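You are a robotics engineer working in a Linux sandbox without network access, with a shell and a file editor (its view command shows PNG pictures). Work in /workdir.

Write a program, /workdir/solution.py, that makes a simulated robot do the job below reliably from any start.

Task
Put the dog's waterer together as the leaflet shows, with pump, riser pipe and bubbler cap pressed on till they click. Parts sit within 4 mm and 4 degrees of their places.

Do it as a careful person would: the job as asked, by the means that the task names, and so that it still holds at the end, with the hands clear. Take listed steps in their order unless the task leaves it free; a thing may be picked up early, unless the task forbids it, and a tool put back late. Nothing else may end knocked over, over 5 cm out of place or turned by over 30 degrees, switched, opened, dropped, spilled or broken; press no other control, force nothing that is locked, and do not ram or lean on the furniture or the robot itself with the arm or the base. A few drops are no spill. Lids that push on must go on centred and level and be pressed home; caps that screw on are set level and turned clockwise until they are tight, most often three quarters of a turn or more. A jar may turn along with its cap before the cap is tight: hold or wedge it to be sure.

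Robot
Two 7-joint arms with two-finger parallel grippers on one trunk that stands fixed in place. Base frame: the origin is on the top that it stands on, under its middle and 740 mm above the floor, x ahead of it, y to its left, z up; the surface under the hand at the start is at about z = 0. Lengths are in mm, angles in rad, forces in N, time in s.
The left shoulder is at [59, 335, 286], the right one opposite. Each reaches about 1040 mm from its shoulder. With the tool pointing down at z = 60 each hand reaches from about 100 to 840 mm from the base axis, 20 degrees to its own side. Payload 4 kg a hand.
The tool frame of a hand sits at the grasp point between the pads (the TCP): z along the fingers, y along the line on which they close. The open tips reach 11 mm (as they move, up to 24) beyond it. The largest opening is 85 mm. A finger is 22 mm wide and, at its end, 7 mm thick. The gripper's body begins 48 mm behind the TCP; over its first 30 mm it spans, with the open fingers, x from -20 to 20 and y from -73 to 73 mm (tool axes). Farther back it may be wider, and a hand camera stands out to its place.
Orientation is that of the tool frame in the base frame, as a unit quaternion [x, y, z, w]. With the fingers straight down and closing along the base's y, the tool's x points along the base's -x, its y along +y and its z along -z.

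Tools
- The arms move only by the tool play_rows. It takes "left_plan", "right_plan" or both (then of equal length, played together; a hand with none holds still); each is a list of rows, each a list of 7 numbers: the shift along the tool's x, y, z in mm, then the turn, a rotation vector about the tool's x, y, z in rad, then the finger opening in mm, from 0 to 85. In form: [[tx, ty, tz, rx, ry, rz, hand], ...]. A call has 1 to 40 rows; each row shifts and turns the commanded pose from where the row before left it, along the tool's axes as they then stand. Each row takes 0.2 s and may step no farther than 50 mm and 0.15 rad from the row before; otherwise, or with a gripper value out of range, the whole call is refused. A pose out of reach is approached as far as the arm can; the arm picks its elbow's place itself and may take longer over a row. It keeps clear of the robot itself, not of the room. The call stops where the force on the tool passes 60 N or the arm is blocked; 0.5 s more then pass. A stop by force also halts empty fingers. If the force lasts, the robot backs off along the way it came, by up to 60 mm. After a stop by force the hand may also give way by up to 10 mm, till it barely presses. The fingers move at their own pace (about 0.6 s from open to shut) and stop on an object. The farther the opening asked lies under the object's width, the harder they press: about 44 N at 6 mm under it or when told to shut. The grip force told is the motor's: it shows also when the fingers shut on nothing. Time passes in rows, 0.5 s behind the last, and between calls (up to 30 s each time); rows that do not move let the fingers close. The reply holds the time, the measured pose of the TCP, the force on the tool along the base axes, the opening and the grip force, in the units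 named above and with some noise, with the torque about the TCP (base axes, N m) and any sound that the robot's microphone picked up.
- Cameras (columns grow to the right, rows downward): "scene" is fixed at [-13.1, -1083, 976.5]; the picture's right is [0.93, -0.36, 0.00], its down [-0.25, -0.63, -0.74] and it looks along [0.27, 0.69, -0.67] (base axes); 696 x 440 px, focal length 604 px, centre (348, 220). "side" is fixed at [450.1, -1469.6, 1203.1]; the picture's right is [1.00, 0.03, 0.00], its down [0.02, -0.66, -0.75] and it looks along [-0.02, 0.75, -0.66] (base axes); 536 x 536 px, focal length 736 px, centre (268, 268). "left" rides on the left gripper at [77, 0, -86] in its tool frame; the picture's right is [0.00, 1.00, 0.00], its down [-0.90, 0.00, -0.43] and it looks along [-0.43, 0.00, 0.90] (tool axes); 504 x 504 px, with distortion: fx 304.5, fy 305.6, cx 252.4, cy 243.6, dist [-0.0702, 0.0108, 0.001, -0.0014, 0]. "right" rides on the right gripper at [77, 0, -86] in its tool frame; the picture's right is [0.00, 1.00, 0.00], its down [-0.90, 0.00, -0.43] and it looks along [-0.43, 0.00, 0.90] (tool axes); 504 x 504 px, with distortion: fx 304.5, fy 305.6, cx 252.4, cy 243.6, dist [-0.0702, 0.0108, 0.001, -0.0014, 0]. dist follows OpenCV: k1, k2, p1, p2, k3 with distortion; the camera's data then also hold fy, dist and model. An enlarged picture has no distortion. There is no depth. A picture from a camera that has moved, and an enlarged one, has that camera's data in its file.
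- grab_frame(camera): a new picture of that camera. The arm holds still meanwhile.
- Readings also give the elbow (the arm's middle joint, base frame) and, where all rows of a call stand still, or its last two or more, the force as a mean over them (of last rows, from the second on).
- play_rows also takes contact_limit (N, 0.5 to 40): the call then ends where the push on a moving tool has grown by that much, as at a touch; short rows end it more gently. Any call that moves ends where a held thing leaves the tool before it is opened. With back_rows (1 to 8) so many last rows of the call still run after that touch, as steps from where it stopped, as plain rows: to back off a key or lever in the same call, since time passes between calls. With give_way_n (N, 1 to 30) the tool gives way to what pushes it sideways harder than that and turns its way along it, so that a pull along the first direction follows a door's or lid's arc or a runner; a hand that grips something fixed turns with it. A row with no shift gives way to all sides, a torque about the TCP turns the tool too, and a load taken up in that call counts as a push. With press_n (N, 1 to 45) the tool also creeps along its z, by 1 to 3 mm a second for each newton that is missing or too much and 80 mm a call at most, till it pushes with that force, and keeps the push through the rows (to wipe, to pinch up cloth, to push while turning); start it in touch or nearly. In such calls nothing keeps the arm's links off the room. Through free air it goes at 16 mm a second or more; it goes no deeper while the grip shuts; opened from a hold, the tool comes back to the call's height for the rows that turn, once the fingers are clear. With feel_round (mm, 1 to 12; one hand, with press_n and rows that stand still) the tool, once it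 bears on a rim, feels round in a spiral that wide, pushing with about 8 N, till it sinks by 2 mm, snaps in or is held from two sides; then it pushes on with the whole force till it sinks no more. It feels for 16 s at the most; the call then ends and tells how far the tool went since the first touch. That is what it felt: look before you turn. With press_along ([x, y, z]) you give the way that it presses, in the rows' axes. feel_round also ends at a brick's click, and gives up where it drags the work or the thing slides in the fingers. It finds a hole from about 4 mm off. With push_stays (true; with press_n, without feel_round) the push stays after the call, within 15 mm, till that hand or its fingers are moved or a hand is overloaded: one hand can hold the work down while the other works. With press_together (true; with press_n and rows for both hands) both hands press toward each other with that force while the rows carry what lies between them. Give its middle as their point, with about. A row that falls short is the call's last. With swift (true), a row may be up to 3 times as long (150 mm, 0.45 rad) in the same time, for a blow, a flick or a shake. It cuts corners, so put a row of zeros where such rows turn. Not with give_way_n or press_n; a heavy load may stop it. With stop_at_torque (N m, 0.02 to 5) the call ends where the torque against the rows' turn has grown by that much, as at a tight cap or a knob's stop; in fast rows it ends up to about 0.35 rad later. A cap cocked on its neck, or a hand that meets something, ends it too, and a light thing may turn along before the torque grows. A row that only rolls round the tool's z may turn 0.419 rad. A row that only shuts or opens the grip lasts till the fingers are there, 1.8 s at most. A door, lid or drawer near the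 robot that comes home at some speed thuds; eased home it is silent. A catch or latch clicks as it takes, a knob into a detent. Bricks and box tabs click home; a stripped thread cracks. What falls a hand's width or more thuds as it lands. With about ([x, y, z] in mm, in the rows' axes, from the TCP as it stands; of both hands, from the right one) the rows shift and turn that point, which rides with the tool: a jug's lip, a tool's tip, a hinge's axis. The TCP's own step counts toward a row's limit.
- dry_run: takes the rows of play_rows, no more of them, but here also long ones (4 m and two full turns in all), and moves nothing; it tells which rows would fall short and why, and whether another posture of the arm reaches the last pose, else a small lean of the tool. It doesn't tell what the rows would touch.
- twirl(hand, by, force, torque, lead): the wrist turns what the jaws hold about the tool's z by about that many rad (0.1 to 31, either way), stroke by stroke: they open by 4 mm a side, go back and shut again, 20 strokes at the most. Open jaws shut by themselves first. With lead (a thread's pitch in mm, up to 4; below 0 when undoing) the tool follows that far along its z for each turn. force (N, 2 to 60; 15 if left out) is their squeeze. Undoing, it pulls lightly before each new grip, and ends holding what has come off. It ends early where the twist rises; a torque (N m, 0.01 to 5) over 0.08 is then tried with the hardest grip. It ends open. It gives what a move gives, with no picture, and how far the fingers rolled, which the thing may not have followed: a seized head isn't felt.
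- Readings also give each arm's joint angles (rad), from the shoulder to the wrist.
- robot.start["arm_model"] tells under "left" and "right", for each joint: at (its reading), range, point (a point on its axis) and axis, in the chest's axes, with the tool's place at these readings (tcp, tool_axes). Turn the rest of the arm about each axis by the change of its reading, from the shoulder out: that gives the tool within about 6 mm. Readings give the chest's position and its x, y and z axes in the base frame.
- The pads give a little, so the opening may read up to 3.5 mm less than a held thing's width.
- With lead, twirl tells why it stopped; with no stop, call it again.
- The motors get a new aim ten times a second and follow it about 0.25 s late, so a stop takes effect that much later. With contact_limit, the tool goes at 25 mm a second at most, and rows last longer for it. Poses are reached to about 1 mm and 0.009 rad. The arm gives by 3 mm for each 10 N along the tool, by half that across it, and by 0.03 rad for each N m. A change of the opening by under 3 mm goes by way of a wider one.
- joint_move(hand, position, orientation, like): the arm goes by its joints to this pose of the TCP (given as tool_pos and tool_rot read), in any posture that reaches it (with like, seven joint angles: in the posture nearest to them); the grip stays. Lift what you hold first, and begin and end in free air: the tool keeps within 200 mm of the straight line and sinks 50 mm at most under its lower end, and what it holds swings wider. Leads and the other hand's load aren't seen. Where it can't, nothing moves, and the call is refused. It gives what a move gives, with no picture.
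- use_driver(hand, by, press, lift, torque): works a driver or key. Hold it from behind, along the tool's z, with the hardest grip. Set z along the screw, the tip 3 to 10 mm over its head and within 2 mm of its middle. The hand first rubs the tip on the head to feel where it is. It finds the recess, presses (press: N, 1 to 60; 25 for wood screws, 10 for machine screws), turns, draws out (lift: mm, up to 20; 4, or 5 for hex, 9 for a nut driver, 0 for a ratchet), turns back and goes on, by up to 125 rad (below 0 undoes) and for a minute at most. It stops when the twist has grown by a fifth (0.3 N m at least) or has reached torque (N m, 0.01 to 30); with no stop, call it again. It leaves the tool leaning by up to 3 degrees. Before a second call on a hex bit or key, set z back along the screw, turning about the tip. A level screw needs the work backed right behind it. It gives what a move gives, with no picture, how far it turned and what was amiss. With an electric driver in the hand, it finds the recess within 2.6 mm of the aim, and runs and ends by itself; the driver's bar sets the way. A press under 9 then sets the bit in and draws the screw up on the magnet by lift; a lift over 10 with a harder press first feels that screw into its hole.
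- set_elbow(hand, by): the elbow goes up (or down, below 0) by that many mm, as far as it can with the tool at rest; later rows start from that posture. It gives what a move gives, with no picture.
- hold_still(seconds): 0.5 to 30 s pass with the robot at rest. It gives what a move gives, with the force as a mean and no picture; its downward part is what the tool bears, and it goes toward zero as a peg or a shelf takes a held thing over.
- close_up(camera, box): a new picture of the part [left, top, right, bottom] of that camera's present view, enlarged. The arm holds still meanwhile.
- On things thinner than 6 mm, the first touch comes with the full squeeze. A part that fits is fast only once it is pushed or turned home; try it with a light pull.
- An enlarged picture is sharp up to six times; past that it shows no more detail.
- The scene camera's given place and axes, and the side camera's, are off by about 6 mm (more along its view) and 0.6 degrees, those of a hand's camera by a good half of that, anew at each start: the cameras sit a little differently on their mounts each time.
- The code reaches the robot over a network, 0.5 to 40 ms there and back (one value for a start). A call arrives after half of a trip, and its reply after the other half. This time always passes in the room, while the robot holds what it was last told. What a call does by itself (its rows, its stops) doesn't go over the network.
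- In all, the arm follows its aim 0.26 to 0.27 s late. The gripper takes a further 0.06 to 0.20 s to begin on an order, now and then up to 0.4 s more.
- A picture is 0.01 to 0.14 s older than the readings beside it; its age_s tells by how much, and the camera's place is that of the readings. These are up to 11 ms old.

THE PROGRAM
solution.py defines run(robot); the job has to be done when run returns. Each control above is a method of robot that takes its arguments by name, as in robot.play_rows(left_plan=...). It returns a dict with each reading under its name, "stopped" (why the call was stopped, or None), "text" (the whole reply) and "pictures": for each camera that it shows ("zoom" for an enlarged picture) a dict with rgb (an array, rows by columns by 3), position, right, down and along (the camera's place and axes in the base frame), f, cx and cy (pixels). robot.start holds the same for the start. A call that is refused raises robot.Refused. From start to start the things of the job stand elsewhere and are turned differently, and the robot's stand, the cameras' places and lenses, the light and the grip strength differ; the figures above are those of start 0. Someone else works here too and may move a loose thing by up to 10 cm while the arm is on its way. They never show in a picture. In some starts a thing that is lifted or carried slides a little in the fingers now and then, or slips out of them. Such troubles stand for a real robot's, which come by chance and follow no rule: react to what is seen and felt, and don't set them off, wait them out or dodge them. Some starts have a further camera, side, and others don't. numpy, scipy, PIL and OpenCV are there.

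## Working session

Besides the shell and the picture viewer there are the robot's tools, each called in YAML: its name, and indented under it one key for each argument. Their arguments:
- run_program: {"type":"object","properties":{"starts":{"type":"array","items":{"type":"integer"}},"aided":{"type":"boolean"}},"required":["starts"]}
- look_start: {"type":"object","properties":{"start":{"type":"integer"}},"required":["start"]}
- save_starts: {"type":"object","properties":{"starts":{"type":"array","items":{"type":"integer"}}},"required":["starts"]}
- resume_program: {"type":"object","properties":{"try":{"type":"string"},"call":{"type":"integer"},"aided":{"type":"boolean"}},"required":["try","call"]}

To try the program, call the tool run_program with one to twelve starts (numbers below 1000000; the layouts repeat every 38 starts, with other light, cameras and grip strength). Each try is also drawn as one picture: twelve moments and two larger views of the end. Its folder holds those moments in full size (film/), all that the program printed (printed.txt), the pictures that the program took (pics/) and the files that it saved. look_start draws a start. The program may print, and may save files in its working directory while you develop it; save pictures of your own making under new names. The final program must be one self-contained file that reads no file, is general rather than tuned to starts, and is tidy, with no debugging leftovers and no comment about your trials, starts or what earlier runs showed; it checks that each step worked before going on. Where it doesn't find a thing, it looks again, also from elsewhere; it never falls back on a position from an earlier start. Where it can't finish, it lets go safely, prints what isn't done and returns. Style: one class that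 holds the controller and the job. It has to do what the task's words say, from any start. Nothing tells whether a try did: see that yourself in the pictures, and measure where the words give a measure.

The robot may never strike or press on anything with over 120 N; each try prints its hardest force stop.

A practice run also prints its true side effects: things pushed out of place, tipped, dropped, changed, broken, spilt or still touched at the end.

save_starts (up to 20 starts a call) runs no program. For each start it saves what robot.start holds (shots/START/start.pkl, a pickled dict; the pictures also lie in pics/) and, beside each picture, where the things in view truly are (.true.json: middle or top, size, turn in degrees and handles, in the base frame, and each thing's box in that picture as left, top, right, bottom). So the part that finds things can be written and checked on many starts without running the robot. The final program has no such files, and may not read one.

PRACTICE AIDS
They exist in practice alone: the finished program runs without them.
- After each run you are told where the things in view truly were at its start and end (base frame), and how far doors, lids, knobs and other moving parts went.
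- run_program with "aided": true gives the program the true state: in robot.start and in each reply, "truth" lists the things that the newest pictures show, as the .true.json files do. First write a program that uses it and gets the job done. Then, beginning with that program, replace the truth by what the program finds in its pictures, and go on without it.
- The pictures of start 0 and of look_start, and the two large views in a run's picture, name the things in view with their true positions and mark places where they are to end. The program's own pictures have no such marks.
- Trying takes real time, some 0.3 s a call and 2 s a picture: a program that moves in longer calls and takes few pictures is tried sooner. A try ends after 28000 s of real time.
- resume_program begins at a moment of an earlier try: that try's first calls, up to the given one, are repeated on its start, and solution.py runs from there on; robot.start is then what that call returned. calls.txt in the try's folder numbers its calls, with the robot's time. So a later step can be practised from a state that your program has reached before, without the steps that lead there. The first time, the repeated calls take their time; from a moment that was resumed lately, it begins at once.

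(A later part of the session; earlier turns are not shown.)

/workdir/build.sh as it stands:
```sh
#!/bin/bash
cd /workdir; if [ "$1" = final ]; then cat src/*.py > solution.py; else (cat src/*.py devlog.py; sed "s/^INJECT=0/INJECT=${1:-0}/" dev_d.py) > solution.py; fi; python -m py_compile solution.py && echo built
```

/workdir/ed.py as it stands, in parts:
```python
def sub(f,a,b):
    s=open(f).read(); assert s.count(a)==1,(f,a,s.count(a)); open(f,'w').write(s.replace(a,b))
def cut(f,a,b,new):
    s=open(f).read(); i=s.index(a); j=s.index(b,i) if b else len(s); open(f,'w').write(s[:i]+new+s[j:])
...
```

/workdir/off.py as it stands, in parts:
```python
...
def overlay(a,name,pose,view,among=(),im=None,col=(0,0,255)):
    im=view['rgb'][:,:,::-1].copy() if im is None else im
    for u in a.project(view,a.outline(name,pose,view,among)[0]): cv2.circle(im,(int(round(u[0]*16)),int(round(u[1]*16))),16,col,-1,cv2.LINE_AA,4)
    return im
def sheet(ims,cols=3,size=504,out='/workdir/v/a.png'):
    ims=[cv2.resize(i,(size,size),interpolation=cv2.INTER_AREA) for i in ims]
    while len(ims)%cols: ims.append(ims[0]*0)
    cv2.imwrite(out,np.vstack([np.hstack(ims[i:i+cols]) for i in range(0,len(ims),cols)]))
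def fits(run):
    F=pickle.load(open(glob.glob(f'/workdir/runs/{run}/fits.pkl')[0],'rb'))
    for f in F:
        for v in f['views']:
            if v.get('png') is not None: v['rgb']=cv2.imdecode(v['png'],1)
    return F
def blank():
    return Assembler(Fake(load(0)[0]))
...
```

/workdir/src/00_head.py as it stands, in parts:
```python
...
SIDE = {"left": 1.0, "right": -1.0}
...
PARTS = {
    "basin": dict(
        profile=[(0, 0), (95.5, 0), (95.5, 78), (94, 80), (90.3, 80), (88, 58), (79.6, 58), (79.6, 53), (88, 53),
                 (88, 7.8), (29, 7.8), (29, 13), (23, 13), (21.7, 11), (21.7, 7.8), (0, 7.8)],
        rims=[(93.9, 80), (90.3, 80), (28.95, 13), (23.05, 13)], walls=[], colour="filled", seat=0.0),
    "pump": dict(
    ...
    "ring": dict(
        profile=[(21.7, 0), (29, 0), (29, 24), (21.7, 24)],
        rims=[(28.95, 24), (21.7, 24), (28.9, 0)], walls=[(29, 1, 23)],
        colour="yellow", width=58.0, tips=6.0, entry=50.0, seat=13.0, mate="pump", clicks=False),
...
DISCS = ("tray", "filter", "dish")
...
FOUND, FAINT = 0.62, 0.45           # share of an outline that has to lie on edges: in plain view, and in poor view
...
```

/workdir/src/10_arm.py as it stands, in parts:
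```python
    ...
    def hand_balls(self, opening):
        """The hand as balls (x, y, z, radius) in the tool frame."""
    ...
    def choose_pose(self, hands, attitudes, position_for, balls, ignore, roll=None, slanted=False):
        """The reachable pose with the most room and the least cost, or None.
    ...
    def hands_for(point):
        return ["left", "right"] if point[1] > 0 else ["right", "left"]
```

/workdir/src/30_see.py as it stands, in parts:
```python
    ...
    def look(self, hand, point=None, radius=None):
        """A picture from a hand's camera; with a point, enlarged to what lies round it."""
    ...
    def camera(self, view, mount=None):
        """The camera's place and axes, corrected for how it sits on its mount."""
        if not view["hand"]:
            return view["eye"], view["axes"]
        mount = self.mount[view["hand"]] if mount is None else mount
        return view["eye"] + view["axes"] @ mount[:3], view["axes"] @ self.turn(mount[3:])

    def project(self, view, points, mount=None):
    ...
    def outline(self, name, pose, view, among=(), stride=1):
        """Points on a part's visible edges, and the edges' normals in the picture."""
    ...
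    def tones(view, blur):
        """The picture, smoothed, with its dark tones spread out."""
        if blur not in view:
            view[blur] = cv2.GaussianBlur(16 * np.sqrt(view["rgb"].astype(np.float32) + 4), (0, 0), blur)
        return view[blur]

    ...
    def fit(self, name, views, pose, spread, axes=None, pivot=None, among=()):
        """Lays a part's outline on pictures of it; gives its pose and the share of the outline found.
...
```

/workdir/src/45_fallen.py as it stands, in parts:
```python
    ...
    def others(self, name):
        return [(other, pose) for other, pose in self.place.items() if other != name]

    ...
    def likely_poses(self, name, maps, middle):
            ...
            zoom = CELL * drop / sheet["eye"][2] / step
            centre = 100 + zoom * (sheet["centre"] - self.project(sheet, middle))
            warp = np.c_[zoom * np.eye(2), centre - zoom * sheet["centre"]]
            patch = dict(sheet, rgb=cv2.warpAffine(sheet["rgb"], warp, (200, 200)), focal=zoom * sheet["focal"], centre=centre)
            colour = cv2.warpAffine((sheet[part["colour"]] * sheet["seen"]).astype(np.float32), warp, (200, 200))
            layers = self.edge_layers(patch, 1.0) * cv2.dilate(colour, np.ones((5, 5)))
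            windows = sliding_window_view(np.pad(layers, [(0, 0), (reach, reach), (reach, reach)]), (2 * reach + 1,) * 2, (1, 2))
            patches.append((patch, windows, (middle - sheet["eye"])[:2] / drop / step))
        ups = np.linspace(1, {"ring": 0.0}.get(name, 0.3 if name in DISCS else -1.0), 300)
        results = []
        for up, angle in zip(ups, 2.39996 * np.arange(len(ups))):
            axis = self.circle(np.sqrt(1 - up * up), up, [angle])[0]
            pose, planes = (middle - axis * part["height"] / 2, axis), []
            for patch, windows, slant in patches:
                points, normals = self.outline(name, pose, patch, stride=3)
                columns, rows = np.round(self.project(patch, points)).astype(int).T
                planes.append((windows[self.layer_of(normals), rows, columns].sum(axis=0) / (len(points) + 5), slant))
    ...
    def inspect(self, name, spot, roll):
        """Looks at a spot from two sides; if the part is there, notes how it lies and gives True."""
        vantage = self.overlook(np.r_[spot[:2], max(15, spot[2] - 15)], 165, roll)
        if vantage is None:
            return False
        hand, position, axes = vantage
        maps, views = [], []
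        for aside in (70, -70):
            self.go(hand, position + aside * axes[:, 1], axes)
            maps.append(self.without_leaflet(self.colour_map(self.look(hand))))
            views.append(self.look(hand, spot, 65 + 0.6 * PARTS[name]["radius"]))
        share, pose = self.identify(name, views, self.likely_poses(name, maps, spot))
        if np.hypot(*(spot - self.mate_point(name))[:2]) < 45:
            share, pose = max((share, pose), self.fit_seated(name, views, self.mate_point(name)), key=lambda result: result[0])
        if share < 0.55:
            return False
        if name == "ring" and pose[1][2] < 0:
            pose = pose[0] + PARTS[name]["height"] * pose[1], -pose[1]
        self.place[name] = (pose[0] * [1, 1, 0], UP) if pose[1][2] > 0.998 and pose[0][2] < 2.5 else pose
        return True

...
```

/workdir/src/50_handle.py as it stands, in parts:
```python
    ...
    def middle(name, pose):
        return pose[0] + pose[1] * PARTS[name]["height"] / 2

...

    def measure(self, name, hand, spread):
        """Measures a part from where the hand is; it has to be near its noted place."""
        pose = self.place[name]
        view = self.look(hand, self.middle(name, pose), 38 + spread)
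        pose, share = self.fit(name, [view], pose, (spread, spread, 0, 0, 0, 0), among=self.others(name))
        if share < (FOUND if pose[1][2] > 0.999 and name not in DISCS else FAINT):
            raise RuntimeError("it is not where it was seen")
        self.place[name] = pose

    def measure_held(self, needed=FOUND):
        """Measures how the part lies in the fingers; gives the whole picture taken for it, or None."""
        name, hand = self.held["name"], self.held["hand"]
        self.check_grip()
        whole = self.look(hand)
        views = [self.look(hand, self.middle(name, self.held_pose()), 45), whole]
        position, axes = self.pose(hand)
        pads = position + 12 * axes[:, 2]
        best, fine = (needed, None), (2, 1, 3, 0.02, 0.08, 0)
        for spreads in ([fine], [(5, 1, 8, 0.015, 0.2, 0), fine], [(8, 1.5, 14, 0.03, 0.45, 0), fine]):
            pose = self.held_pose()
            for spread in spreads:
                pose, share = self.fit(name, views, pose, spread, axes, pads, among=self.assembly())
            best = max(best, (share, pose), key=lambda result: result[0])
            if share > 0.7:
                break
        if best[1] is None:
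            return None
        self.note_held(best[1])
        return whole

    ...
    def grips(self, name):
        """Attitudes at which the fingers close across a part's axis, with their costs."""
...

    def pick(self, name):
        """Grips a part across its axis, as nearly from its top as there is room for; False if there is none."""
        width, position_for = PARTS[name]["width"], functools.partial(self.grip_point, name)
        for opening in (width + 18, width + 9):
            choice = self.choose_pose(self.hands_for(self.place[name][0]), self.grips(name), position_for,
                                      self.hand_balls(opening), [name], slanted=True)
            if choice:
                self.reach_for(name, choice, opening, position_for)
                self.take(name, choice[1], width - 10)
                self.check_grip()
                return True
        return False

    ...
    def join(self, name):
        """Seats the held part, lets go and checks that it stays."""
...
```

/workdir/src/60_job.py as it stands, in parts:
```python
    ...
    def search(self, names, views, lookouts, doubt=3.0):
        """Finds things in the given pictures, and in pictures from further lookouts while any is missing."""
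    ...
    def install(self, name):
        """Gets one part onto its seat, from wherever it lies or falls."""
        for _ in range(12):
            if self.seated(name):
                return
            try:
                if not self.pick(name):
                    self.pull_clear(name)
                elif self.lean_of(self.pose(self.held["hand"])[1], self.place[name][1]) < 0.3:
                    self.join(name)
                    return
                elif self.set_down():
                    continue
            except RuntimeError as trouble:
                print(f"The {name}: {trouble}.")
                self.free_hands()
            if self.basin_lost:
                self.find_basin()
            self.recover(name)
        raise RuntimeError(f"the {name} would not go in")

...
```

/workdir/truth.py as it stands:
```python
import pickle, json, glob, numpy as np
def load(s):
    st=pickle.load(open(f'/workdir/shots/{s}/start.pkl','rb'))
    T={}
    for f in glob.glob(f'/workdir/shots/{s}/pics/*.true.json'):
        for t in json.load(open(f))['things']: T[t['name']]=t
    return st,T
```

```bash
cd /workdir && cat lg.sh off.py; grep -n "fit#" runs/023_start20/log.txt | sed -n 1,12p | cut -c1-200
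```

```text
#!/bin/bash
# lg.sh run from to
sed -n "${2:-1},${3:-9999}p" runs/$1/log.txt | sed -E "s/ ez [0-9]+//; s/ t [0-9.]+//; s/play_ //; s/\{'contact_limit': ([0-9]+)\}/cl\1/; s/, /,/g; s/ +/ /g; s/stopped in row/row/; s/\('stopped',//" | cut -c1-${4:-170}
import glob, pickle, numpy as np, cv2, time
from truth import load
np.set_printoptions(precision=2,suppress=True,linewidth=220)
exec(''.join(open(f).read() for f in sorted(glob.glob('/workdir/src/*.py'))))
NAMES={'waterer basin':'basin','waterer pump':'pump','riser pipe':'pipe','foam ring':'ring','filter tray':'tray','carbon filter':'filter','drinking dish':'dish','bubbler cap':'cap'}
class Fake:
    def __init__(s,st): s.start=st
def setup(s,run=None):
    st,T=load(s%38); a=Assembler(Fake(st)); tr={NAMES[n]:np.array([*t['centre'][:2],0.]) for n,t in T.items() if n in NAMES}
    t=T['dog waterer leaflet']; th=np.radians(t['yaw']+90); tr['leaflet']=np.array([t['centre'][0]-96.5*np.cos(th),t['centre'][1]-96.5*np.sin(th),th])
    V={}
    if run:
        for n,p in pickle.load(open(f'/workdir/runs/{run}_start{s}/data.pkl','rb')).items():
            v=a.view_of(p); v.update(hand=p['hand'],tool=p['pose'],opening=p['opening']); V[n]=v
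    return a,tr,V
def overlay(a,name,pose,view,among=(),im=None,col=(0,0,255)):
    im=view['rgb'][:,:,::-1].copy() if im is None else im
    for u in a.project(view,a.outline(name,pose,view,among)[0]): cv2.circle(im,(int(round(u[0]*16)),int(round(u[1]*16))),16,col,-1,cv2.LINE_AA,4)
    return im
def sheet(ims,cols=3,size=504,out='/workdir/v/a.png'):
    ims=[cv2.resize(i,(size,size),interpolation=cv2.INTER_AREA) for i in ims]
    while len(ims)%cols: ims.append(ims[0]*0)
    cv2.imwrite(out,np.vstack([np.hstack(ims[i:i+cols]) for i in range(0,len(ims),cols)]))
def fits(run):
    F=pickle.load(open(glob.glob(f'/workdir/runs/{run}/fits.pkl')[0],'rb'))
    for f in F:
        for v in f['views']:
            if v.get('png') is not None: v['rgb']=cv2.imdecode(v['png'],1)
    return F
def blank():
    return Assembler(Fake(load(0)[0]))
def show(run,items,cols=3,size=504,mark=True):
    F=fits(run); a=blank(); ims=[]
    for it in items:
        i,k=it if isinstance(it,tuple) else (it,0); f=F[i]; a.mount=f['mount']; v=f['views'][k]
        im=overlay(a,f['name'],f['result'],v,f['kw'].get('among',())) if mark else v['rgb'][:,:,::-1].copy()
        cv2.putText(im,f"{i} {f['name']}",(5,25),0,.8,(0,255,255),2); ims.append(im)
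    sheet(ims,cols,size)
def shots(run):
    S=pickle.load(open(f'/workdir/runs/{run}/shots.pkl','rb'))
    for v in S: v['rgb']=cv2.imdecode(v['png'],1)
    return S
def surveys():
    out=[]
    for s in (0,9,18,30):
        a,tr,V=setup(s,'009'); out.append((f'009_{s}',a,tr,[V[k] for k in ('L1','R2','R1')]))
    for f in sorted(glob.glob('/workdir/runs/*/shots.pkl')):
        run=f.split('/')[-2]; s=int(run.split('start')[1]); S=[v for v in shots(run) if v['tag'] in ('L1','R2','R1')][:3]
        if len(S)==3: a,tr,_=setup(s); out.append((run,a,tr,S))
    return out
def drops(pat='*'):
    D=[]
    for f in sorted(glob.glob(f'/workdir/runs/{pat}/drops.pkl')):
        for d in pickle.load(open(f,'rb')):
            d['run']=f.split('/')[-2]
            for v in d['views']: v['rgb']=cv2.imdecode(v['png'],1)
            D.append(d)
    return D
33:    fit#0 pump right mid [ 472.87 -443.67   21.  ] moved [0.38 0.63 0.  ] tilt 0.0 q 0.9 true [472.0, -444.0, 21.0] tilt 0
36:    fit#1 pump right mid [ 473.14 -443.26   21.  ] moved [0.27 0.41 0.  ] tilt 0.0 q 0.92 true [472.0, -444.0, 21.0] tilt 0
58:    fit#2 pump right mid [ 465.87 -314.82   20.66] moved [ 0.39 -0.97  0.  ] tilt 90.4 q 0.76 true [466.0, -314.0, 21.0] tilt 90
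61:    fit#3 pump right mid [ 465.87 -314.82   20.66] moved [0. 0. 0.] tilt 90.4 q 0.0 true [466.0, -314.0, 21.0] tilt 90
78:    fit#4 pump right mid [ 465.75 -314.51   20.91] moved [ 0.28 -0.75  0.  ] tilt 89.9 q 0.77 true [466.0, -314.0, 21.0] tilt 90
81:    fit#5 pump right mid [ 465.75 -314.51   20.91] moved [0. 0. 0.] tilt 89.9 q 0.0 true [466.0, -314.0, 21.0] tilt 90
98:    fit#6 pump right mid [ 465.73 -314.39   21.02] moved [ 0.3  -0.69  0.  ] tilt 89.9 q 0.77 true [466.0, -314.0, 21.0] tilt 90
101:    fit#7 pump right mid [ 465.73 -314.39   21.02] moved [0. 0. 0.] tilt 89.9 q 0.0 true [466.0, -314.0, 21.0] tilt 90
118:    fit#8 pump right mid [ 465.74 -314.56   21.02] moved [ 0.4  -0.75  0.  ] tilt 89.8 q 0.8 true [466.0, -314.0, 21.0] tilt 90
121:    fit#9 pump right mid [ 465.74 -314.56   21.02] moved [0. 0. 0.] tilt 89.8 q 0.0 true [466.0, -314.0, 21.0] tilt 90
138:    fit#10 pump right mid [ 466.02 -314.87   20.18] moved [ 0.76 -1.02  0.  ] tilt 90.3 q 0.78 true [466.0, -314.0, 21.0] tilt 90
141:    fit#11 pump right mid [ 466.02 -314.87   20.18] moved [0. 0. 0.] tilt 90.3 q 0.0 true [466.0, -314.0, 21.0] tilt 90
```

```bash
cd /workdir && ./lg.sh 023_start20 66 96 200; ./lg.sh 023_start37 138 168 200
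```

```text
RECOVER pump [466.0,-314.0,21.0] 90
82 joint r 1 [437.7,-304.3,290.2] F [1.5,-1.0,-0.1] op 85.3 0.0 
 shot 6
85 joint r 1 [440.6,-307.0,179.6] F [0.0,-0.8,-0.3] op 85.3 0.1 
86 r 3 [415.9,-372.1,181.3] F [0.3,0.7,0.0] op 85.3 0.0 
 shot 7
91 r 5 [464.0,-241.3,179.2] F [0.0,0.6,0.1] op 85.3 0.0 
 shot 8
 identify pump 0.68 (array([ 465.47,-313.76, 20.91]),array([-0.49, 0.87, 0. ]))
PRINT pump found ([465,-314,21],90) true ([466,-314,21],90) calls 80 95
96 joint r 1 [459.7,-303.4,127.9] F [0.2,-0.3,-0.1] op 85.3 0.0 
97 r 2 [459.7,-303.4,127.9] F [-0.03,-0.25,-0.1] op 60.3 0.0 
 fit#4 pump right mid [ 465.75 -314.51 20.91] moved [ 0.28 -0.75 0. ] tilt 89.9 q 0.77 true [466.0,-314.0,21.0] tilt 90
100 r 2 [459.6,-304.0,88.5] F [0.1,-1.2,0.2] op 60.3 0.1 
101 r 12 cl5 [459.8,-303.4,33.6] F [-0.3,1.1,0.1] op 60.3 0.1 
 fit#5 pump right mid [ 465.75 -314.51 20.91] moved [0. 0. 0.] tilt 89.9 q 0.0 true [466.0,-314.0,21.0] tilt 90
104 r 6 [459.3,-304.7,103.8] F [0.2,0.8,0.5] op 60.3 0.0 
PRINT The pump: it is not where it was seen.
105 r 7 [461.0,-304.0,185.4] F [-0.4,0.6,-1.0] op 60.3 0.1 
106 r 2 [461.0,-304.0,185.3] F [-0.12,0.14,0.05] op 85.2 0.1 
RECOVER pump [466.0,-314.0,21.0] 90
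108 joint r 1 [437.7,-304.3,289.9] F [-0.2,1.6,0.1] op 85.2 0.1 
 shot 9
111 joint r 1 [440.4,-307.2,180.0] F [0.3,-0.3,0.3] op 85.2 0.2 
112 r 3 [417.0,-373.4,178.8] F [-0.2,0.0,0.0] op 85.2 0.1 
 shot 10
117 r 5 [464.7,-239.1,179.8] F [0.6,-0.4,-0.3] op 85.2 0.1 
 shot 11
 identify pump 0.68 (array([ 465.43,-313.71, 21.02]),array([-0.49, 0.87, 0. ]))
PRINT pump found ([465,-314,21],90) true ([466,-314,21],90) calls 106 121
122 joint r 1 [459.3,-303.4,128.0] F [-0.3,-0.5,0.4] op 85.2 0.0 
165 r 10 [448.7,-519.3,184.9] F [-0.2,-0.2,0.2] op 75.6 0.2 
166 r 2 [448.9,-519.3,185.0] F [0.16,0.21,-0.2] op 85.2 0.1 
RECOVER ring [449.0,-521.0,12.0] 180
168 joint r 1 [419.6,-520.7,290.1] F [-0.6,0.7,-0.5] op 85.2 0.1 
 shot 9
171 joint r 1 [402.2,-511.6,179.9] F [0.3,-0.1,-0.3] op 85.2 0.0 
172 r 3 [379.1,-578.7,180.3] F [-0.8,-0.3,0.1] op 85.2 0.0 
 shot 10
177 r 5 [425.2,-445.1,177.0] F [-0.2,0.1,0.2] op 85.2 0.1 
 shot 11
 identify ring 0.73 (array([ 449.04,-520.6 , 11.81]),array([0.01,0. ,1. ]))
PRINT ring found ([449,-521,12],0) true ([449,-521,12],180) calls 166 181
182 joint r 1 [449.2,-520.8,120.3] F [-0.1,-0.3,-0.2] op 85.2 0.0 
183 r 2 [449.1,-520.9,120.4] F [-0.21,-0.02,-0.03] op 76.3 0.0 
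 fit#22 ring right mid [ 449.51 -521.04 12. ] moved [ 0.61 -0.41 0. ] tilt 0.0 q 0.74 true [449.0,-521.0,12.0] tilt 180
186 r 3 [449.6,-520.6,67.9] F [-0.5,0.1,0.1] op 76.3 0.2 
187 r 9 cl5 [450.2,-521.0,24.8] F [-0.2,1.1,0.0] op 76.3 0.1 
 fit#23 ring right mid [ 449.7 -520.69 12. ] moved [0.19 0.35 0. ] tilt 0.0 q 0.7 true [449.0,-521.0,12.0] tilt 180
190 r 1 [448.9,-520.7,25.0] F [0.0,0.1,1.3] op 76.3 0.0 
191 r 1 [449.6,-519.7,25.2] F [-0.1,-0.7,0.9] op 76.3 0.0 
192 r 1 [449.6,-519.7,25.3] F [0.2,0.9,-0.4] op 76.3 0.2 
193 r 1 [449.9,-521.3,25.2] F [-0.4,0.3,0.8] op 76.3 0.0 
194 r 2 [449.8,-521.2,25.0] F [-0.13,0.04,0.06] op 56.1 23.8 
195 r 7 [452.0,-522.9,123.8] F [-0.2,0.3,0.6] op 56.1 23.7 
196 r 24 [276.3,-146.7,119.8] F [-0.6,-0.4,0.7] op 56.1 23.6 
 fit#24 ring right mid [ 276.38 -146.35 106.34] moved [-0.15 0.65 -0.34] tilt 2.9 q 0.62 true [276.0,-147.0,107.0] tilt 180
 fit#25 ring right mid [ 276.38 -146.34 106.33] moved [-0.15 0.67 -0.36] tilt 2.9 q 0.62 true [276.0,-147.0,107.0] tilt 180
 fit#26 ring right mid [ 276.38 -146.34 106.33] moved [-0.02 -0.02 0.01] tilt 2.9 q 0.62 true [276.0,-147.0,107.0] tilt 180
 fit#27 ring right mid [ 276.38 -146.35 106.33] moved [-0.17 0.65 -0.36] tilt 2.9 q 0.61 true [276.0,-147.0,107.0] tilt 180
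 fit#28 ring right mid [ 276.37 -146.34 106.33] moved [-0.01 -0. -0. ] tilt 2.9 q 0.62 true [276.0,-147.0,107.0] tilt 180
PRINT The ring: it cannot be made out between the fingers.
```

```bash
cd /workdir && export OMP_NUM_THREADS=1 && python -c "
from off import *
F=fits('023_start37'); G=fits('023_start20'); a=blank()
ims=[]
for FF,i,k,m in ((F,24,0,0),(F,24,0,1),(F,[j for j,f in enumerate(F) if f['name']=='ring'][1],0,0),(F,23,0,0),(F,22,0,0),(G,3,0,1)):
    f=FF[i]; a.mount=f['mount']; v=f['views'][k]
    ims.append(overlay(a,f['name'],f['result'],v,f['kw'].get('among',())) if m else v['rgb'][:,:,::-1].copy())
sheet(ims)
"
```

```text
(no output)
```

View /workdir/v/a.png

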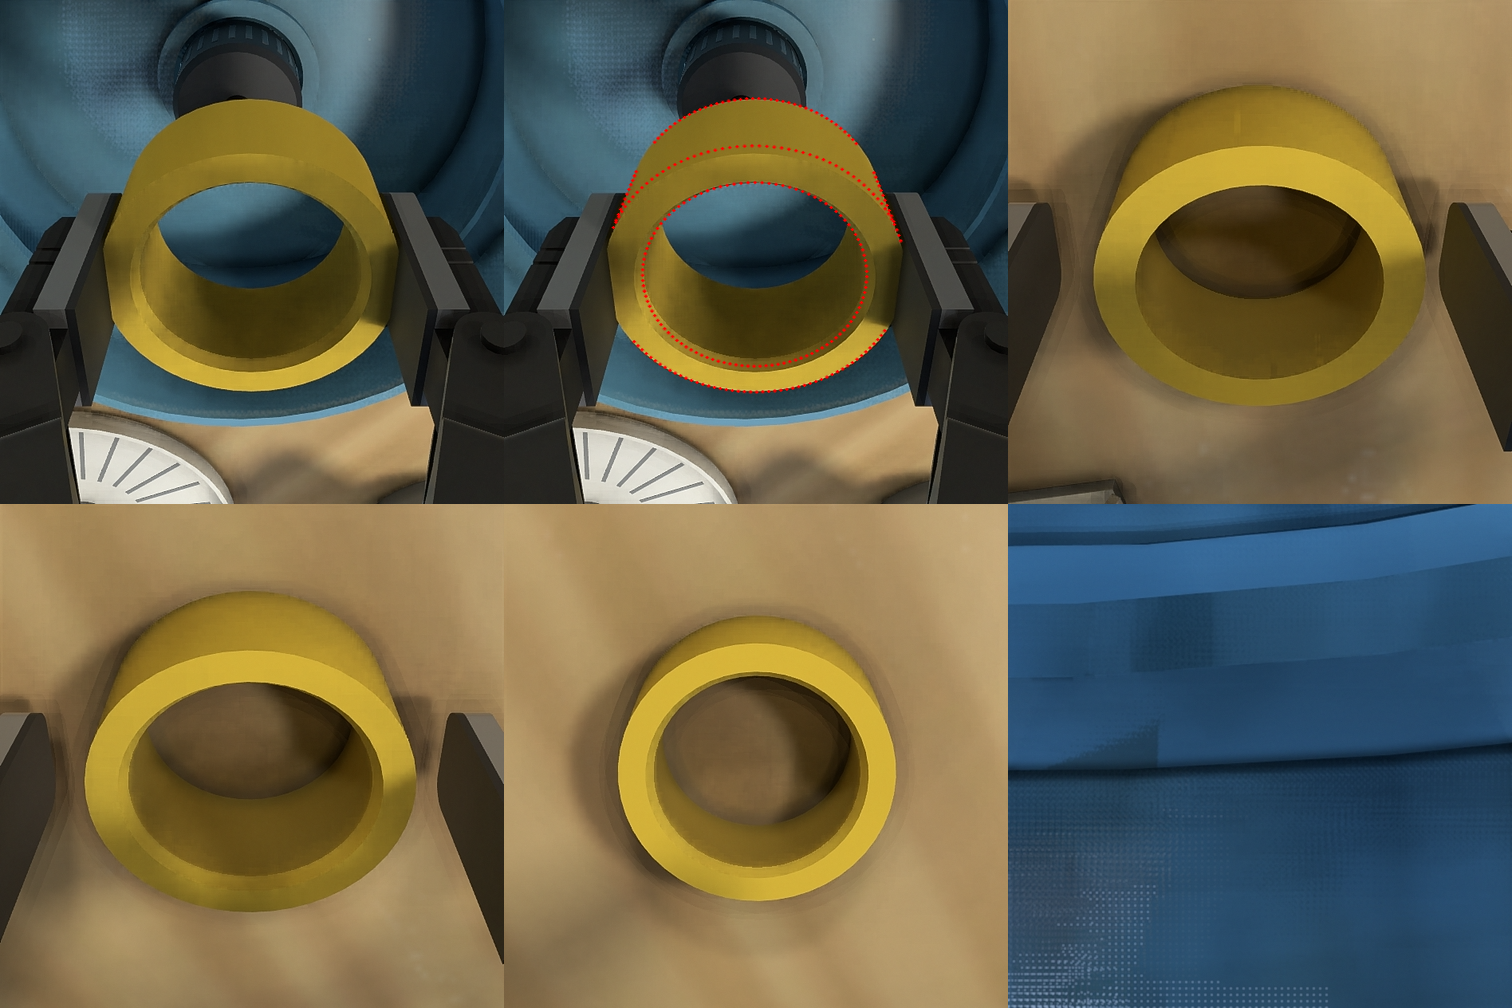

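```bash
cd /workdir && export OMP_NUM_THREADS=1 && cat > t19.py <<'E'
from off import *
import sys
a=blank()
# radial edge profiles of the upside-down ring on the table
out=[]
for run in ('023_start37','023_start101'):
    F=fits(run)
    L=[l for l in open(f'runs/{run}/log.txt') if 'fit#' in l]
    for i,(f,l) in enumerate(zip(F,L)):
        if f['name']=='ring' and l.strip().endswith('tilt 180') and f['spread'][2]==0:
            a.mount=f['mount']; v=f['views'][0]; foot=f['result'][0]
            PARTS['t']=dict(PARTS['ring'],rims=[(28.95,24),(28.9,0)])
            p,q=a.fit('t',[v],f['result'],(1,1,0,0,0,0)); foot=p[0]
            ang=np.linspace(0,2*np.pi,120,endpoint=False); eye=a.camera(v)[0]; b=np.arctan2(*(eye-foot)[1::-1])
            rs=np.arange(17,31,.1); T=a.tones(v,1.0); res=[]
            for k in (0,np.pi/2,np.pi,-np.pi/2):
                prof=0
                for d in np.linspace(-.15,.15,9):
                    P=foot+np.c_[rs*np.cos(b+k+d),rs*np.sin(b+k+d),np.full(len(rs),24.)]
                    u=a.project(v,P).astype(np.float32); prof=prof+cv2.remap(T,u[None,:,0],u[None,:,1],1)[0]/9
                g=np.linalg.norm(prof[2:]-prof[:-2],axis=1); pk=[j for j in range(1,len(g)-1) if g[j]>g[j-1] and g[j]>=g[j+1] and g[j]>1.2]
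                res.append([round(rs[j+1],1) for j in pk])
            print(run,i,(eye-foot).round(0),res)
E
python t19.py | sed 's/np.float64//g'
```

```text
023_start37 10 [-38. -66. 206.] [[(17.8), (18.5), (19.4), (21.8), (22.4), (23.2), (28.9)], [(17.5), (18.2), (21.4), (23.2), (29.0)], [(20.5), (23.3), (28.9)], [(17.7), (18.2), (21.5), (23.2), (28.9)]]
023_start37 11 [-40. -65. 111.] [[(19.5), (20.4), (21.9), (23.2), (28.9)], [(19.3), (21.1), (23.2), (24.2), (28.9), (30.6)], [(19.2), (23.1), (28.8)], [(21.1), (23.2), (28.9), (30.2)]]
023_start37 22 [-38. -66. 207.] [[(17.7), (18.5), (19.5), (20.8), (21.8), (22.4), (23.2), (28.9)], [(17.5), (18.0), (18.3), (21.5), (23.2), (29.0)], [(19.1), (20.6), (23.3), (29.0)], [(17.7), (18.2), (21.5), (23.3), (29.0)]]
023_start37 23 [-37. -66. 112.] [[(20.4), (21.6), (23.2), (28.9)], [(19.5), (21.2), (23.3), (29.0)], [(19.4), (23.3), (29.0)], [(21.2), (23.3), (26.2), (29.0)]]
023_start37 34 [-38. -66. 207.] [[(17.6), (18.5), (19.5), (20.8), (21.8), (22.4), (23.2), (28.9)], [(17.4), (17.6), (17.8), (18.0), (21.5), (23.3), (29.0)], [(20.6), (23.2), (29.0)], [(17.7), (18.2), (18.4), (21.5), (23.3), (29.0)]]
023_start37 35 [-37. -65. 113.] [[(19.5), (20.5), (21.8), (23.1), (28.9)], [(19.2), (19.8), (21.2), (23.3), (29.0)], [(19.4), (23.2), (29.0), (30.4)], [(21.2), (22.8), (23.3), (27.0), (29.0)]]
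023_start37 46 [-38. -66. 206.] [[(17.4), (18.4), (19.5), (20.4), (21.8), (22.3), (23.2), (28.9)], [(17.2), (17.4), (17.7), (21.4), (23.3), (28.9)], [(20.5), (23.2), (28.9)], [(17.9), (18.1), (18.4), (21.4), (23.2), (28.9)]]
023_start37 47 [-36. -65. 111.] [[(19.5), (20.4), (21.8), (23.2), (28.9)], [(19.2), (21.1), (23.3), (28.1), (29.0), (30.6)], [(19.3), (28.9)], [(21.2), (23.2), (24.6), (25.9), (28.9), (29.8), (30.6)]]
023_start37 58 [-38. -66. 206.] [[(17.8), (18.5), (19.5), (21.9), (22.4), (23.2), (28.9)], [(17.8), (21.5), (22.7), (23.3), (29.0)], [(18.9), (20.5), (23.3), (29.0)], [(18.1), (20.1), (21.4), (23.3), (29.0)]]
023_start37 59 [-38. -66. 110.] [[(20.6), (21.8), (23.2), (28.9)], [(19.7), (21.2), (23.3), (29.0), (30.3)], [(19.3), (20.6), (23.3), (28.9)], [(21.2), (23.3), (29.0), (29.8)]]
023_start37 82 [-38. -66. 206.] [[(18.5), (19.4), (21.8), (22.4), (23.2), (28.9)], [(17.2), (17.4), (17.9), (21.4), (23.3), (28.9)], [(20.5), (23.3), (29.0)], [(17.5), (18.3), (19.7), (21.4), (23.2), (29.0)]]
023_start37 83 [-37. -66. 113.] [[(20.3), (20.5), (23.2), (28.9)], [(20.0), (21.2), (23.3), (29.0)], [(19.3), (28.9)], [(21.2), (23.3), (24.0), (28.9)]]
023_start101 21 [-13. -74. 207.] [[(18.5), (19.5), (21.8), (22.4), (23.3), (29.0)], [(17.6), (17.8), (18.1), (18.3), (21.4), (22.4), (23.3), (29.0)], [(20.5), (23.3), (29.0)], [(17.8), (18.1), (18.4), (21.5), (22.3), (23.3), (29.0)]]
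023_start101 22 [-13. -77. 112.] [[(18.0), (18.6), (19.8), (20.5), (23.1), (28.9)], [(19.6), (21.1), (29.0), (30.5)], [(19.3), (23.2), (28.9)], [(21.1), (23.2), (23.8), (29.0), (29.7), (30.7)]]
023_start101 33 [-13. -75. 207.] [[(18.5), (19.5), (22.4), (23.2), (28.9)], [(17.8), (18.0), (18.2), (19.5), (21.5), (22.8), (23.3), (29.0)], [(18.6), (19.1), (20.6), (21.4), (23.3), (28.9)], [(17.6), (18.0), (18.2), (20.4), (21.4), (23.2), (29.0)]]
023_start101 34 [-14. -75. 111.] [[(17.6), (18.7), (19.8), (20.4), (23.1), (28.9)], [(19.8), (21.2), (23.4), (29.1), (30.3)], [(19.3), (23.3), (29.1)], [(20.1), (21.2), (23.3), (29.0), (30.7)]]
023_start101 45 [-13. -75. 206.] [[(18.5), (19.5), (21.9), (22.4), (23.3), (28.9), (30.3)], [(17.6), (17.8), (18.3), (19.3), (21.5), (22.8), (23.3), (29.0)], [(18.5), (18.7), (19.3), (20.5), (21.4), (23.2), (29.0)], [(17.6), (17.9), (18.2), (20.3), (21.4), (23.3), (28.9)]]
023_start101 46 [-13. -76. 111.] [[(17.7), (18.4), (20.4), (23.2), (28.9)], [(21.1), (23.3), (29.0)], [(19.3), (23.3), (29.0)], [(21.1), (23.3), (29.0), (29.7), (30.7)]]
023_start101 57 [-14. -75. 206.] [[(18.5), (19.5), (22.4), (23.2), (28.9)], [(17.6), (17.9), (18.6), (21.5), (23.3), (29.0)], [(20.5), (23.3), (28.9)], [(17.5), (18.2), (21.4), (23.2), (29.0)]]
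023_start101 58 [-13. -75. 112.] [[(17.9), (20.5), (23.1), (28.9)], [(17.4), (18.8), (19.3), (21.2), (29.0)], [(19.3), (23.3), (29.0)], [(21.1), (23.3), (29.0), (30.1)]]
```

```bash
cd /workdir && export OMP_NUM_THREADS=1 && cat ed.py; cat > t20.py <<'E'
from off import *
import sys,re
a=blank()
PARTS['ring'].update(profile=[(23.25,0),(29,0),(29,24),(21.7,24),(21.7,2.2)],rims=[(28.95,24),(21.7,24),(28.9,0),(23.25,0)]+([(21.7,2.2)] if sys.argv[1]=='1' else []))
flip=lambda p:(p[0]+24*p[1],-p[1])
for d in sorted(glob.glob('runs/02[0-3]_*')):
    run=d.split('/')[1]; F=fits(run)
    L=[l for l in open(f'runs/{run}/log.txt') if 'fit#' in l]; o=[]; last=None
    for i,(f,l) in enumerate(zip(F,L)):
        if f['name']=='ring' and f['spread'][0] in (10,3,2) and len(o)<12:
            a.mount=f['mount']; k=f['k']; t=l.split()[-1]
            p,q=a.fit('ring',f['views'],f['pose'],f['spread'],*k,**f['kw'])
            p2,q2=a.fit('ring',f['views'],flip(p),(1,1,1,0,0,0),**f['kw'])
            o.append('%s%s:%s>%d/%d'%({10:'a',3:'b',2:'h'}[f['spread'][0]],'' if t=='0' else '@'+t,re.search(r'q (\S+)',l)[1][2:],q*100,q2*100))
    print(run[:3]+run[9:],' '.join(o))
E
python t20.py 0 > /tmp/a0 & python t20.py 1 > /tmp/a1; wait; cat /tmp/a0; echo; cat /tmp/a1
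```

```text
def sub(f,a,b):
    s=open(f).read(); assert s.count(a)==1,(f,a,s.count(a)); open(f,'w').write(s.replace(a,b))
def cut(f,a,b,new):
    s=open(f).read(); i=s.index(a); j=s.index(b,i) if b else len(s); open(f,'w').write(s[:i]+new+s[j:])
H,A,M,S,F,G,K,J=['src/'+n+'.py' for n in '00_head 10_arm 20_move 30_see 40_find 45_fallen 50_handle 60_job'.split()]
02014 a:98>97/54 b:99>99/57 h:87>88/45 h:98>97/61
02020 a:99>99/60 b:99>96/63 h:98>97/61 a:97>96/53 b:02>1/1 a:97>97/53 b:98>98/57 h:98>98/55 h:97>97/62
02023 a:99>99/56 b:0>99/58 h:94>94/52 h:99>98/62
0203 a:98>98/54 b:0>99/57 h:9>90/48 h:98>98/62
0205 a:99>99/55 a:99>99/55 b:0>95/57 h:92>92/51 h:98>98/61
0208 a:98>98/55 b:99>98/56 a:98>98/54 b:99>99/56 a:99>99/55 b:98>97/55 h:9>91/49 h:97>96/61
02124 a:99>99/57 b:0>99/65 a:99>99/60 b:98>98/63 h:99>99/56 h:0>99/63
02125 a:99>98/55 b:09>8/6 a:0>99/57 b:99>99/59 h:96>96/51 h:99>98/62
02126 a:98>98/54 b:0>99/55 h:96>96/51 h:97>96/61
02127 a:97>97/52 b:99>98/55 a:97>97/51 b:98>97/53 h:95>95/51 h:96>95/61
02128 a:99>98/54 b:99>98/57 a@16:99>99/50 b@16:96>95/56 h@1:94>94/51 h:98>98/63
02129 a:0>99/55 b:97>97/56 a:97>97/55 b:0>99/59 h:98>98/56 h:99>98/62
02131 a:99>99/56 b:99>98/56 a:97>97/53 b:09>6/8 a:97>97/54 b:0>100/60 h@1:95>94/51 h:97>97/61
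02132 a:98>98/53 b:0>97/58 h:9>91/47 h:98>97/62
02225 a:98>97/55 b:0>97/59 h:96>96/53
02226 
02228 a:99>99/54 b:0>97/57 h:98>98/54
02233 a:98>98/55 b:99>96/58 h@1:96>96/53
02234 a:98>97/53 b:99>96/55 h:9>91/48
02235 a:98>98/53 b:94>94/51 h:93>93/52
02236 a:99>99/54 b:99>96/57 h@1:88>89/48
02237 a:98>98/55 b:99>96/55 a@180:7>69/95 b@180:7>67/94 h@180:64>58/90 h@180:64>59/91 h@180:64>59/91
023101 a:99>99/56 b:99>98/58 a@132:71>70/97 b@132:52>51/97 h@132:66>65/75 h@132:66>66/72 h@132:66>66/72 a@180:72>71/96 b@180:7>67/94 h@180:62>57/91 h@180:62>55/63 h@180:62>55/63
02313 a:0>97/58 b:0>99/70 h:98>98/63 a:99>99/54 b:03>2/3 a:99>99/58 b:99>96/62 h:99>99/52
0232 a:98>98/54 b:94>92/53 h:94>94/52
02320 
02326 a:99>98/54 b:99>98/55 h:97>97/51
02336 a:99>99/55 b:0>98/57 h:91>92/52
02337 a:97>97/54 b:99>95/57 a@90:98>62/96 b@90:89>58/97 h@90:82>54/99 a@180:72>72/95 b@180:71>69/93 h@179:61>55/63 h@179:62>56/63 h@179:62>56/63 h@179:6>56/83 h@179:61>57/82
0239 a:99>98/53 b:99>96/56 h:95>95/55

02014 a:98>96/47 b:99>98/50 h:87>87/49 h:98>97/54
02020 a:99>98/52 b:99>94/53 h:98>97/51 a:97>96/46 b:02>1/1 a:97>96/46 b:98>98/52 h:98>98/48 h:97>97/54
02023 a:99>98/49 b:0>99/54 h:94>95/51 h:99>98/56
0203 a:98>97/47 b:0>99/47 h:9>91/49 h:98>98/54
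0205 a:99>98/48 a:99>98/48 b:0>96/46 h:92>91/48 h:98>98/53
0208 a:98>97/50 b:99>98/54 a:98>98/48 b:99>98/55 a:99>98/49 b:98>97/55 h:9>92/49 h:97>96/57
02124 a:99>98/48 b:0>99/57 a:99>98/51 b:98>97/55 h:99>93/47 h:0>100/55
02125 a:99>98/49 b:09>7/5 a:0>99/47 b:99>99/49 h:96>96/51 h:99>98/57
02126 a:98>97/48 b:0>99/46 h:96>97/49 h:97>96/54
02127 a:97>96/43 b:99>98/50 a:97>96/46 b:98>97/50 h:95>92/47 h:96>95/54
02128 a:99>97/47 b:99>98/53 a@16:99>98/47 b@16:96>95/47 h@1:94>95/48 h:98>97/57
02129 a:0>98/50 b:97>97/55 a:97>97/49 b:0>99/55 h:98>98/47 h:99>98/55
02131 a:99>97/48 b:99>98/51 a:97>96/47 b:09>7/8 a:97>96/48 b:0>99/53 h@1:95>94/51 h:97>96/58
02132 a:98>98/46 b:0>97/49 h:9>91/47 h:98>97/54
02225 a:98>97/50 b:0>97/55 h:96>96/49
02226 
02228 a:99>98/47 b:0>97/54 h:98>98/49
02233 a:98>98/48 b:99>96/47 h@1:96>96/49
02234 a:98>98/45 b:99>96/45 h:9>92/48
02235 a:98>97/47 b:94>95/50 h:93>93/46
02236 a:99>98/48 b:99>96/47 h@1:88>89/46
02237 a:98>97/48 b:99>95/54 a@180:7>65/96 b@180:7>64/94 h@180:64>64/77 h@180:64>64/77 h@180:64>63/77
023101 a:99>98/50 b:99>98/47 a@132:71>61/97 b@132:52>63/95 h@132:66>76/91 h@132:66>76/92 h@132:66>76/91 a@180:72>66/96 b@180:7>64/95 h@180:62>61/91 h@180:62>62/91 h@180:62>62/91
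02313 a:0>97/52 b:0>99/60 h:98>98/54 a:99>98/48 b:03>4/3 a:99>98/50 b:99>96/53 h:99>93/44
0232 a:98>97/48 b:94>93/54 h:94>94/48
02320 
02326 a:99>98/49 b:99>98/46 h:97>97/48
02336 a:99>98/48 b:0>98/47 h:91>92/46
02337 a:97>97/47 b:99>95/46 a@90:98>52/96 b@90:89>54/96 h@90:82>45/95 a@180:72>65/96 b@180:71>67/93 h@179:61>61/90 h@179:62>61/90 h@179:62>61/90 h@179:6>62/88 h@179:61>62/89
0239 a:99>98/48 b:99>97/46 h:95>96/48
```

```bash
cd /workdir && export OMP_NUM_THREADS=1 && python - <<'E'
from ed import *
sub(H,'''        profile=[(21.7, 0), (29, 0), (29, 24), (21.7, 24)],
        rims=[(28.95, 24), (21.7, 24), (28.9, 0)], walls=[(29, 1, 23)],''','''        profile=[(23.25, 0), (29, 0), (29, 24), (21.7, 24), (21.7, 2.2)],
        rims=[(28.95, 24), (21.7, 24), (28.9, 0), (23.25, 0), (21.7, 2.2)], walls=[(29, 1, 23)],''')
sub(G,'''np.linspace(1, {"ring": 0.0}.get(name, 0.3 if name in DISCS else -1.0), 300)''','''np.linspace(1, 0.3 if name in DISCS else -1.0, 300)''')
sub(G,'''        if name == "ring" and pose[1][2] < 0:
            pose = pose[0] + PARTS[name]["height"] * pose[1], -pose[1]
''','')
cut(K,'    def measure(self, name, hand, spread):','    def measure_held(','''    def measure(self, name, hand, spread):
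        """Measures a part from where the hand is, if nothing hides it; it has to be near its noted place."""
        (foot, axis), among = self.place[name], self.others(name)
        view = self.look(hand, self.middle(name, (foot, axis)), 38 + spread)
        if len(self.outline(name, (foot, axis), view, among)[0]) < 45:
            return
        guesses = [(foot, axis)]
        if name == "ring":      # its two ends differ only by a chamfer
            guesses.append((foot + PARTS[name]["height"] * axis, -axis))
        pose, share = max((self.fit(name, [view], guess, (spread, spread, 0, 0, 0, 0), among=among)
                           for guess in guesses), key=lambda result: result[1])
        if share < (FOUND if axis[2] > 0.999 and name not in DISCS else FAINT):
            raise RuntimeError("it is not where it was seen")
        self.place[name] = pose

''')
sub(K,'''    def pick(self, name):
        """Grips a part across its axis, as nearly from its top as there is room for; False if there is none."""
        width, position_for = PARTS[name]["width"], functools.partial(self.grip_point, name)
        for opening in (width + 18, width + 9):
            choice = self.choose_pose(self.hands_for(self.place[name][0]), self.grips(name), position_for,
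                                      self.hand_balls(opening), [name], slanted=True)''','''    def pick(self, name, camera_inward):
        """Grips a part across its axis, as nearly from its top as there is room for; False if there is none."""
        width, position_for = PARTS[name]["width"], functools.partial(self.grip_point, name)
        hands = self.hands_for(self.place[name][0])
        for opening in (width + 18, width + 9):
            choice = self.choose_pose(hands, self.grips(name), position_for, self.hand_balls(opening), [name],
                                      -1.6 * SIDE[hands[0]] if camera_inward else None, slanted=True)''')
sub(J,'''        for _ in range(12):''','''        for attempt in range(12):''')
sub(J,'self.pick(name)','self.pick(name, camera_inward=attempt % 3 == 2)')
E
grep -n "pick(" *.py | grep -v solution; cat t18.py; python - <<'E'
from off import *
a=blank()
# visible outline points in nominal measures
import collections
N=collections.defaultdict(list)
for d in sorted(glob.glob('runs/02[0-3]_*')):
    for f in fits(d.split('/')[1]):
        if f['spread'][0] in (10,3) and f['spread'][2]==0:
            a.mount=f['mount']; N[f['name'],f['spread'][0]].append(len(a.outline(f['name'],f['pose'],f['views'][0],f['kw'].get('among',()))[0]))
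for k,v in sorted(N.items()): print(k,len(v),sorted(v)[:8],np.median(v))
E
```

```text
dev_e.py:42:                a.pick(n); h=a.held['hand']; kind='natural'
from off import *
import re,sys
from multiprocessing import Pool
def one(run):
    cv2.setNumThreads(1); a=blank(); out=[]; L=[l for l in open(f'runs/{run}/log.txt') if 'fit#' in l]; prev=None
    for i,(l,f) in enumerate(zip(L,fits(run))):
        m=re.search(r'true (\[.*?\])',l)
        if f['name'] not in sys.argv[1].split(',') or not m: continue
        t=np.array(eval(m[1])); a.mount=f['mount']; n=f['name']; sp=f['spread']
        if len(f['views'])==2 and sp[0]==2 and prev!=i-1: p,q=a.fit(n,f['views'],f['pose'],sp,*f['k'],**f['kw']); kind='held'
        elif sp[2]>0 and len(f['views'])==1 and prev!=i-1:
            a.place=dict(f['kw']['among']); a.done=[k for k in a.place if k!='basin']; q,p=a.fit_seated(n,f['views'],f['pose'][0]); kind='seat'
        else: continue
        prev=i; out.append((kind,n,run,i,round(q,2),round(float(np.linalg.norm(a.middle(n,p)-t)),1)))
    return out
if __name__=='__main__':
    with Pool() as P: R=sum(P.map(one,[r[5:] for p in sys.argv[2:] for r in glob.glob(f'runs/{p}_*')],1),[])
    for k in sorted({r[:2] for r in R}):
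        v=[r for r in R if r[:2]==k]; print(k,len(v),'q',sorted(r[4] for r in v)[:5],'err',[(r[5],r[2][:11],r[3]) for r in sorted(v,key=lambda r:-r[5])[:3]])
('cap', 3) 37 [145, 145, 197, 197, 197, 197, 197, 197] 198.0
('cap', 10) 37 [195, 196, 196, 197, 197, 197, 197, 197] 198.0
('dish', 3) 34 [123, 123, 123, 123, 123, 123, 123, 123] 123.0
('dish', 10) 40 [123, 123, 123, 123, 123, 123, 123, 123] 123.0
('filter', 3) 35 [173, 173, 173, 173, 173, 173, 173, 173] 177.0
('filter', 10) 35 [188, 190, 190, 190, 191, 191, 192, 192] 196.0
('pipe', 3) 48 [126, 161, 161, 162, 174, 174, 178, 184] 197.0
('pipe', 10) 52 [150, 150, 156, 163, 164, 164, 183, 193] 194.0
('pump', 3) 53 [0, 0, 0, 0, 0, 0, 0, 0] 259.0
('pump', 10) 53 [183, 248, 248, 249, 249, 249, 249, 249] 253.0
('ring', 3) 55 [320, 324, 341, 371, 372, 374, 374, 374] 379.0
('ring', 10) 56 [335, 357, 357, 359, 360, 360, 360, 360] 362.0
('tray', 3) 36 [105, 105, 105, 105, 105, 105, 105, 105] 105.0
('tray', 10) 37 [67, 105, 105, 105, 105, 105, 105, 105] 105.0
```

```bash
cd /workdir && export OMP_NUM_THREADS=1 && python t18.py ring 020 021 022 023; ./build.sh 0.3
```

```text
('held', 'ring') 85 q [0.46, 0.6, 0.6, 0.6, 0.6] err [(3.1, '023_start37', 9), (3.0, '023_start37', 60), (2.9, '023_start37', 55)]
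('seat', 'ring') 28 q [0.76, 0.76, 0.8, 0.94, 0.96] err [(0.9, '020_start23', 9), (0.8, '020_start14', 9), (0.7, '020_start5', 10)]
built
```

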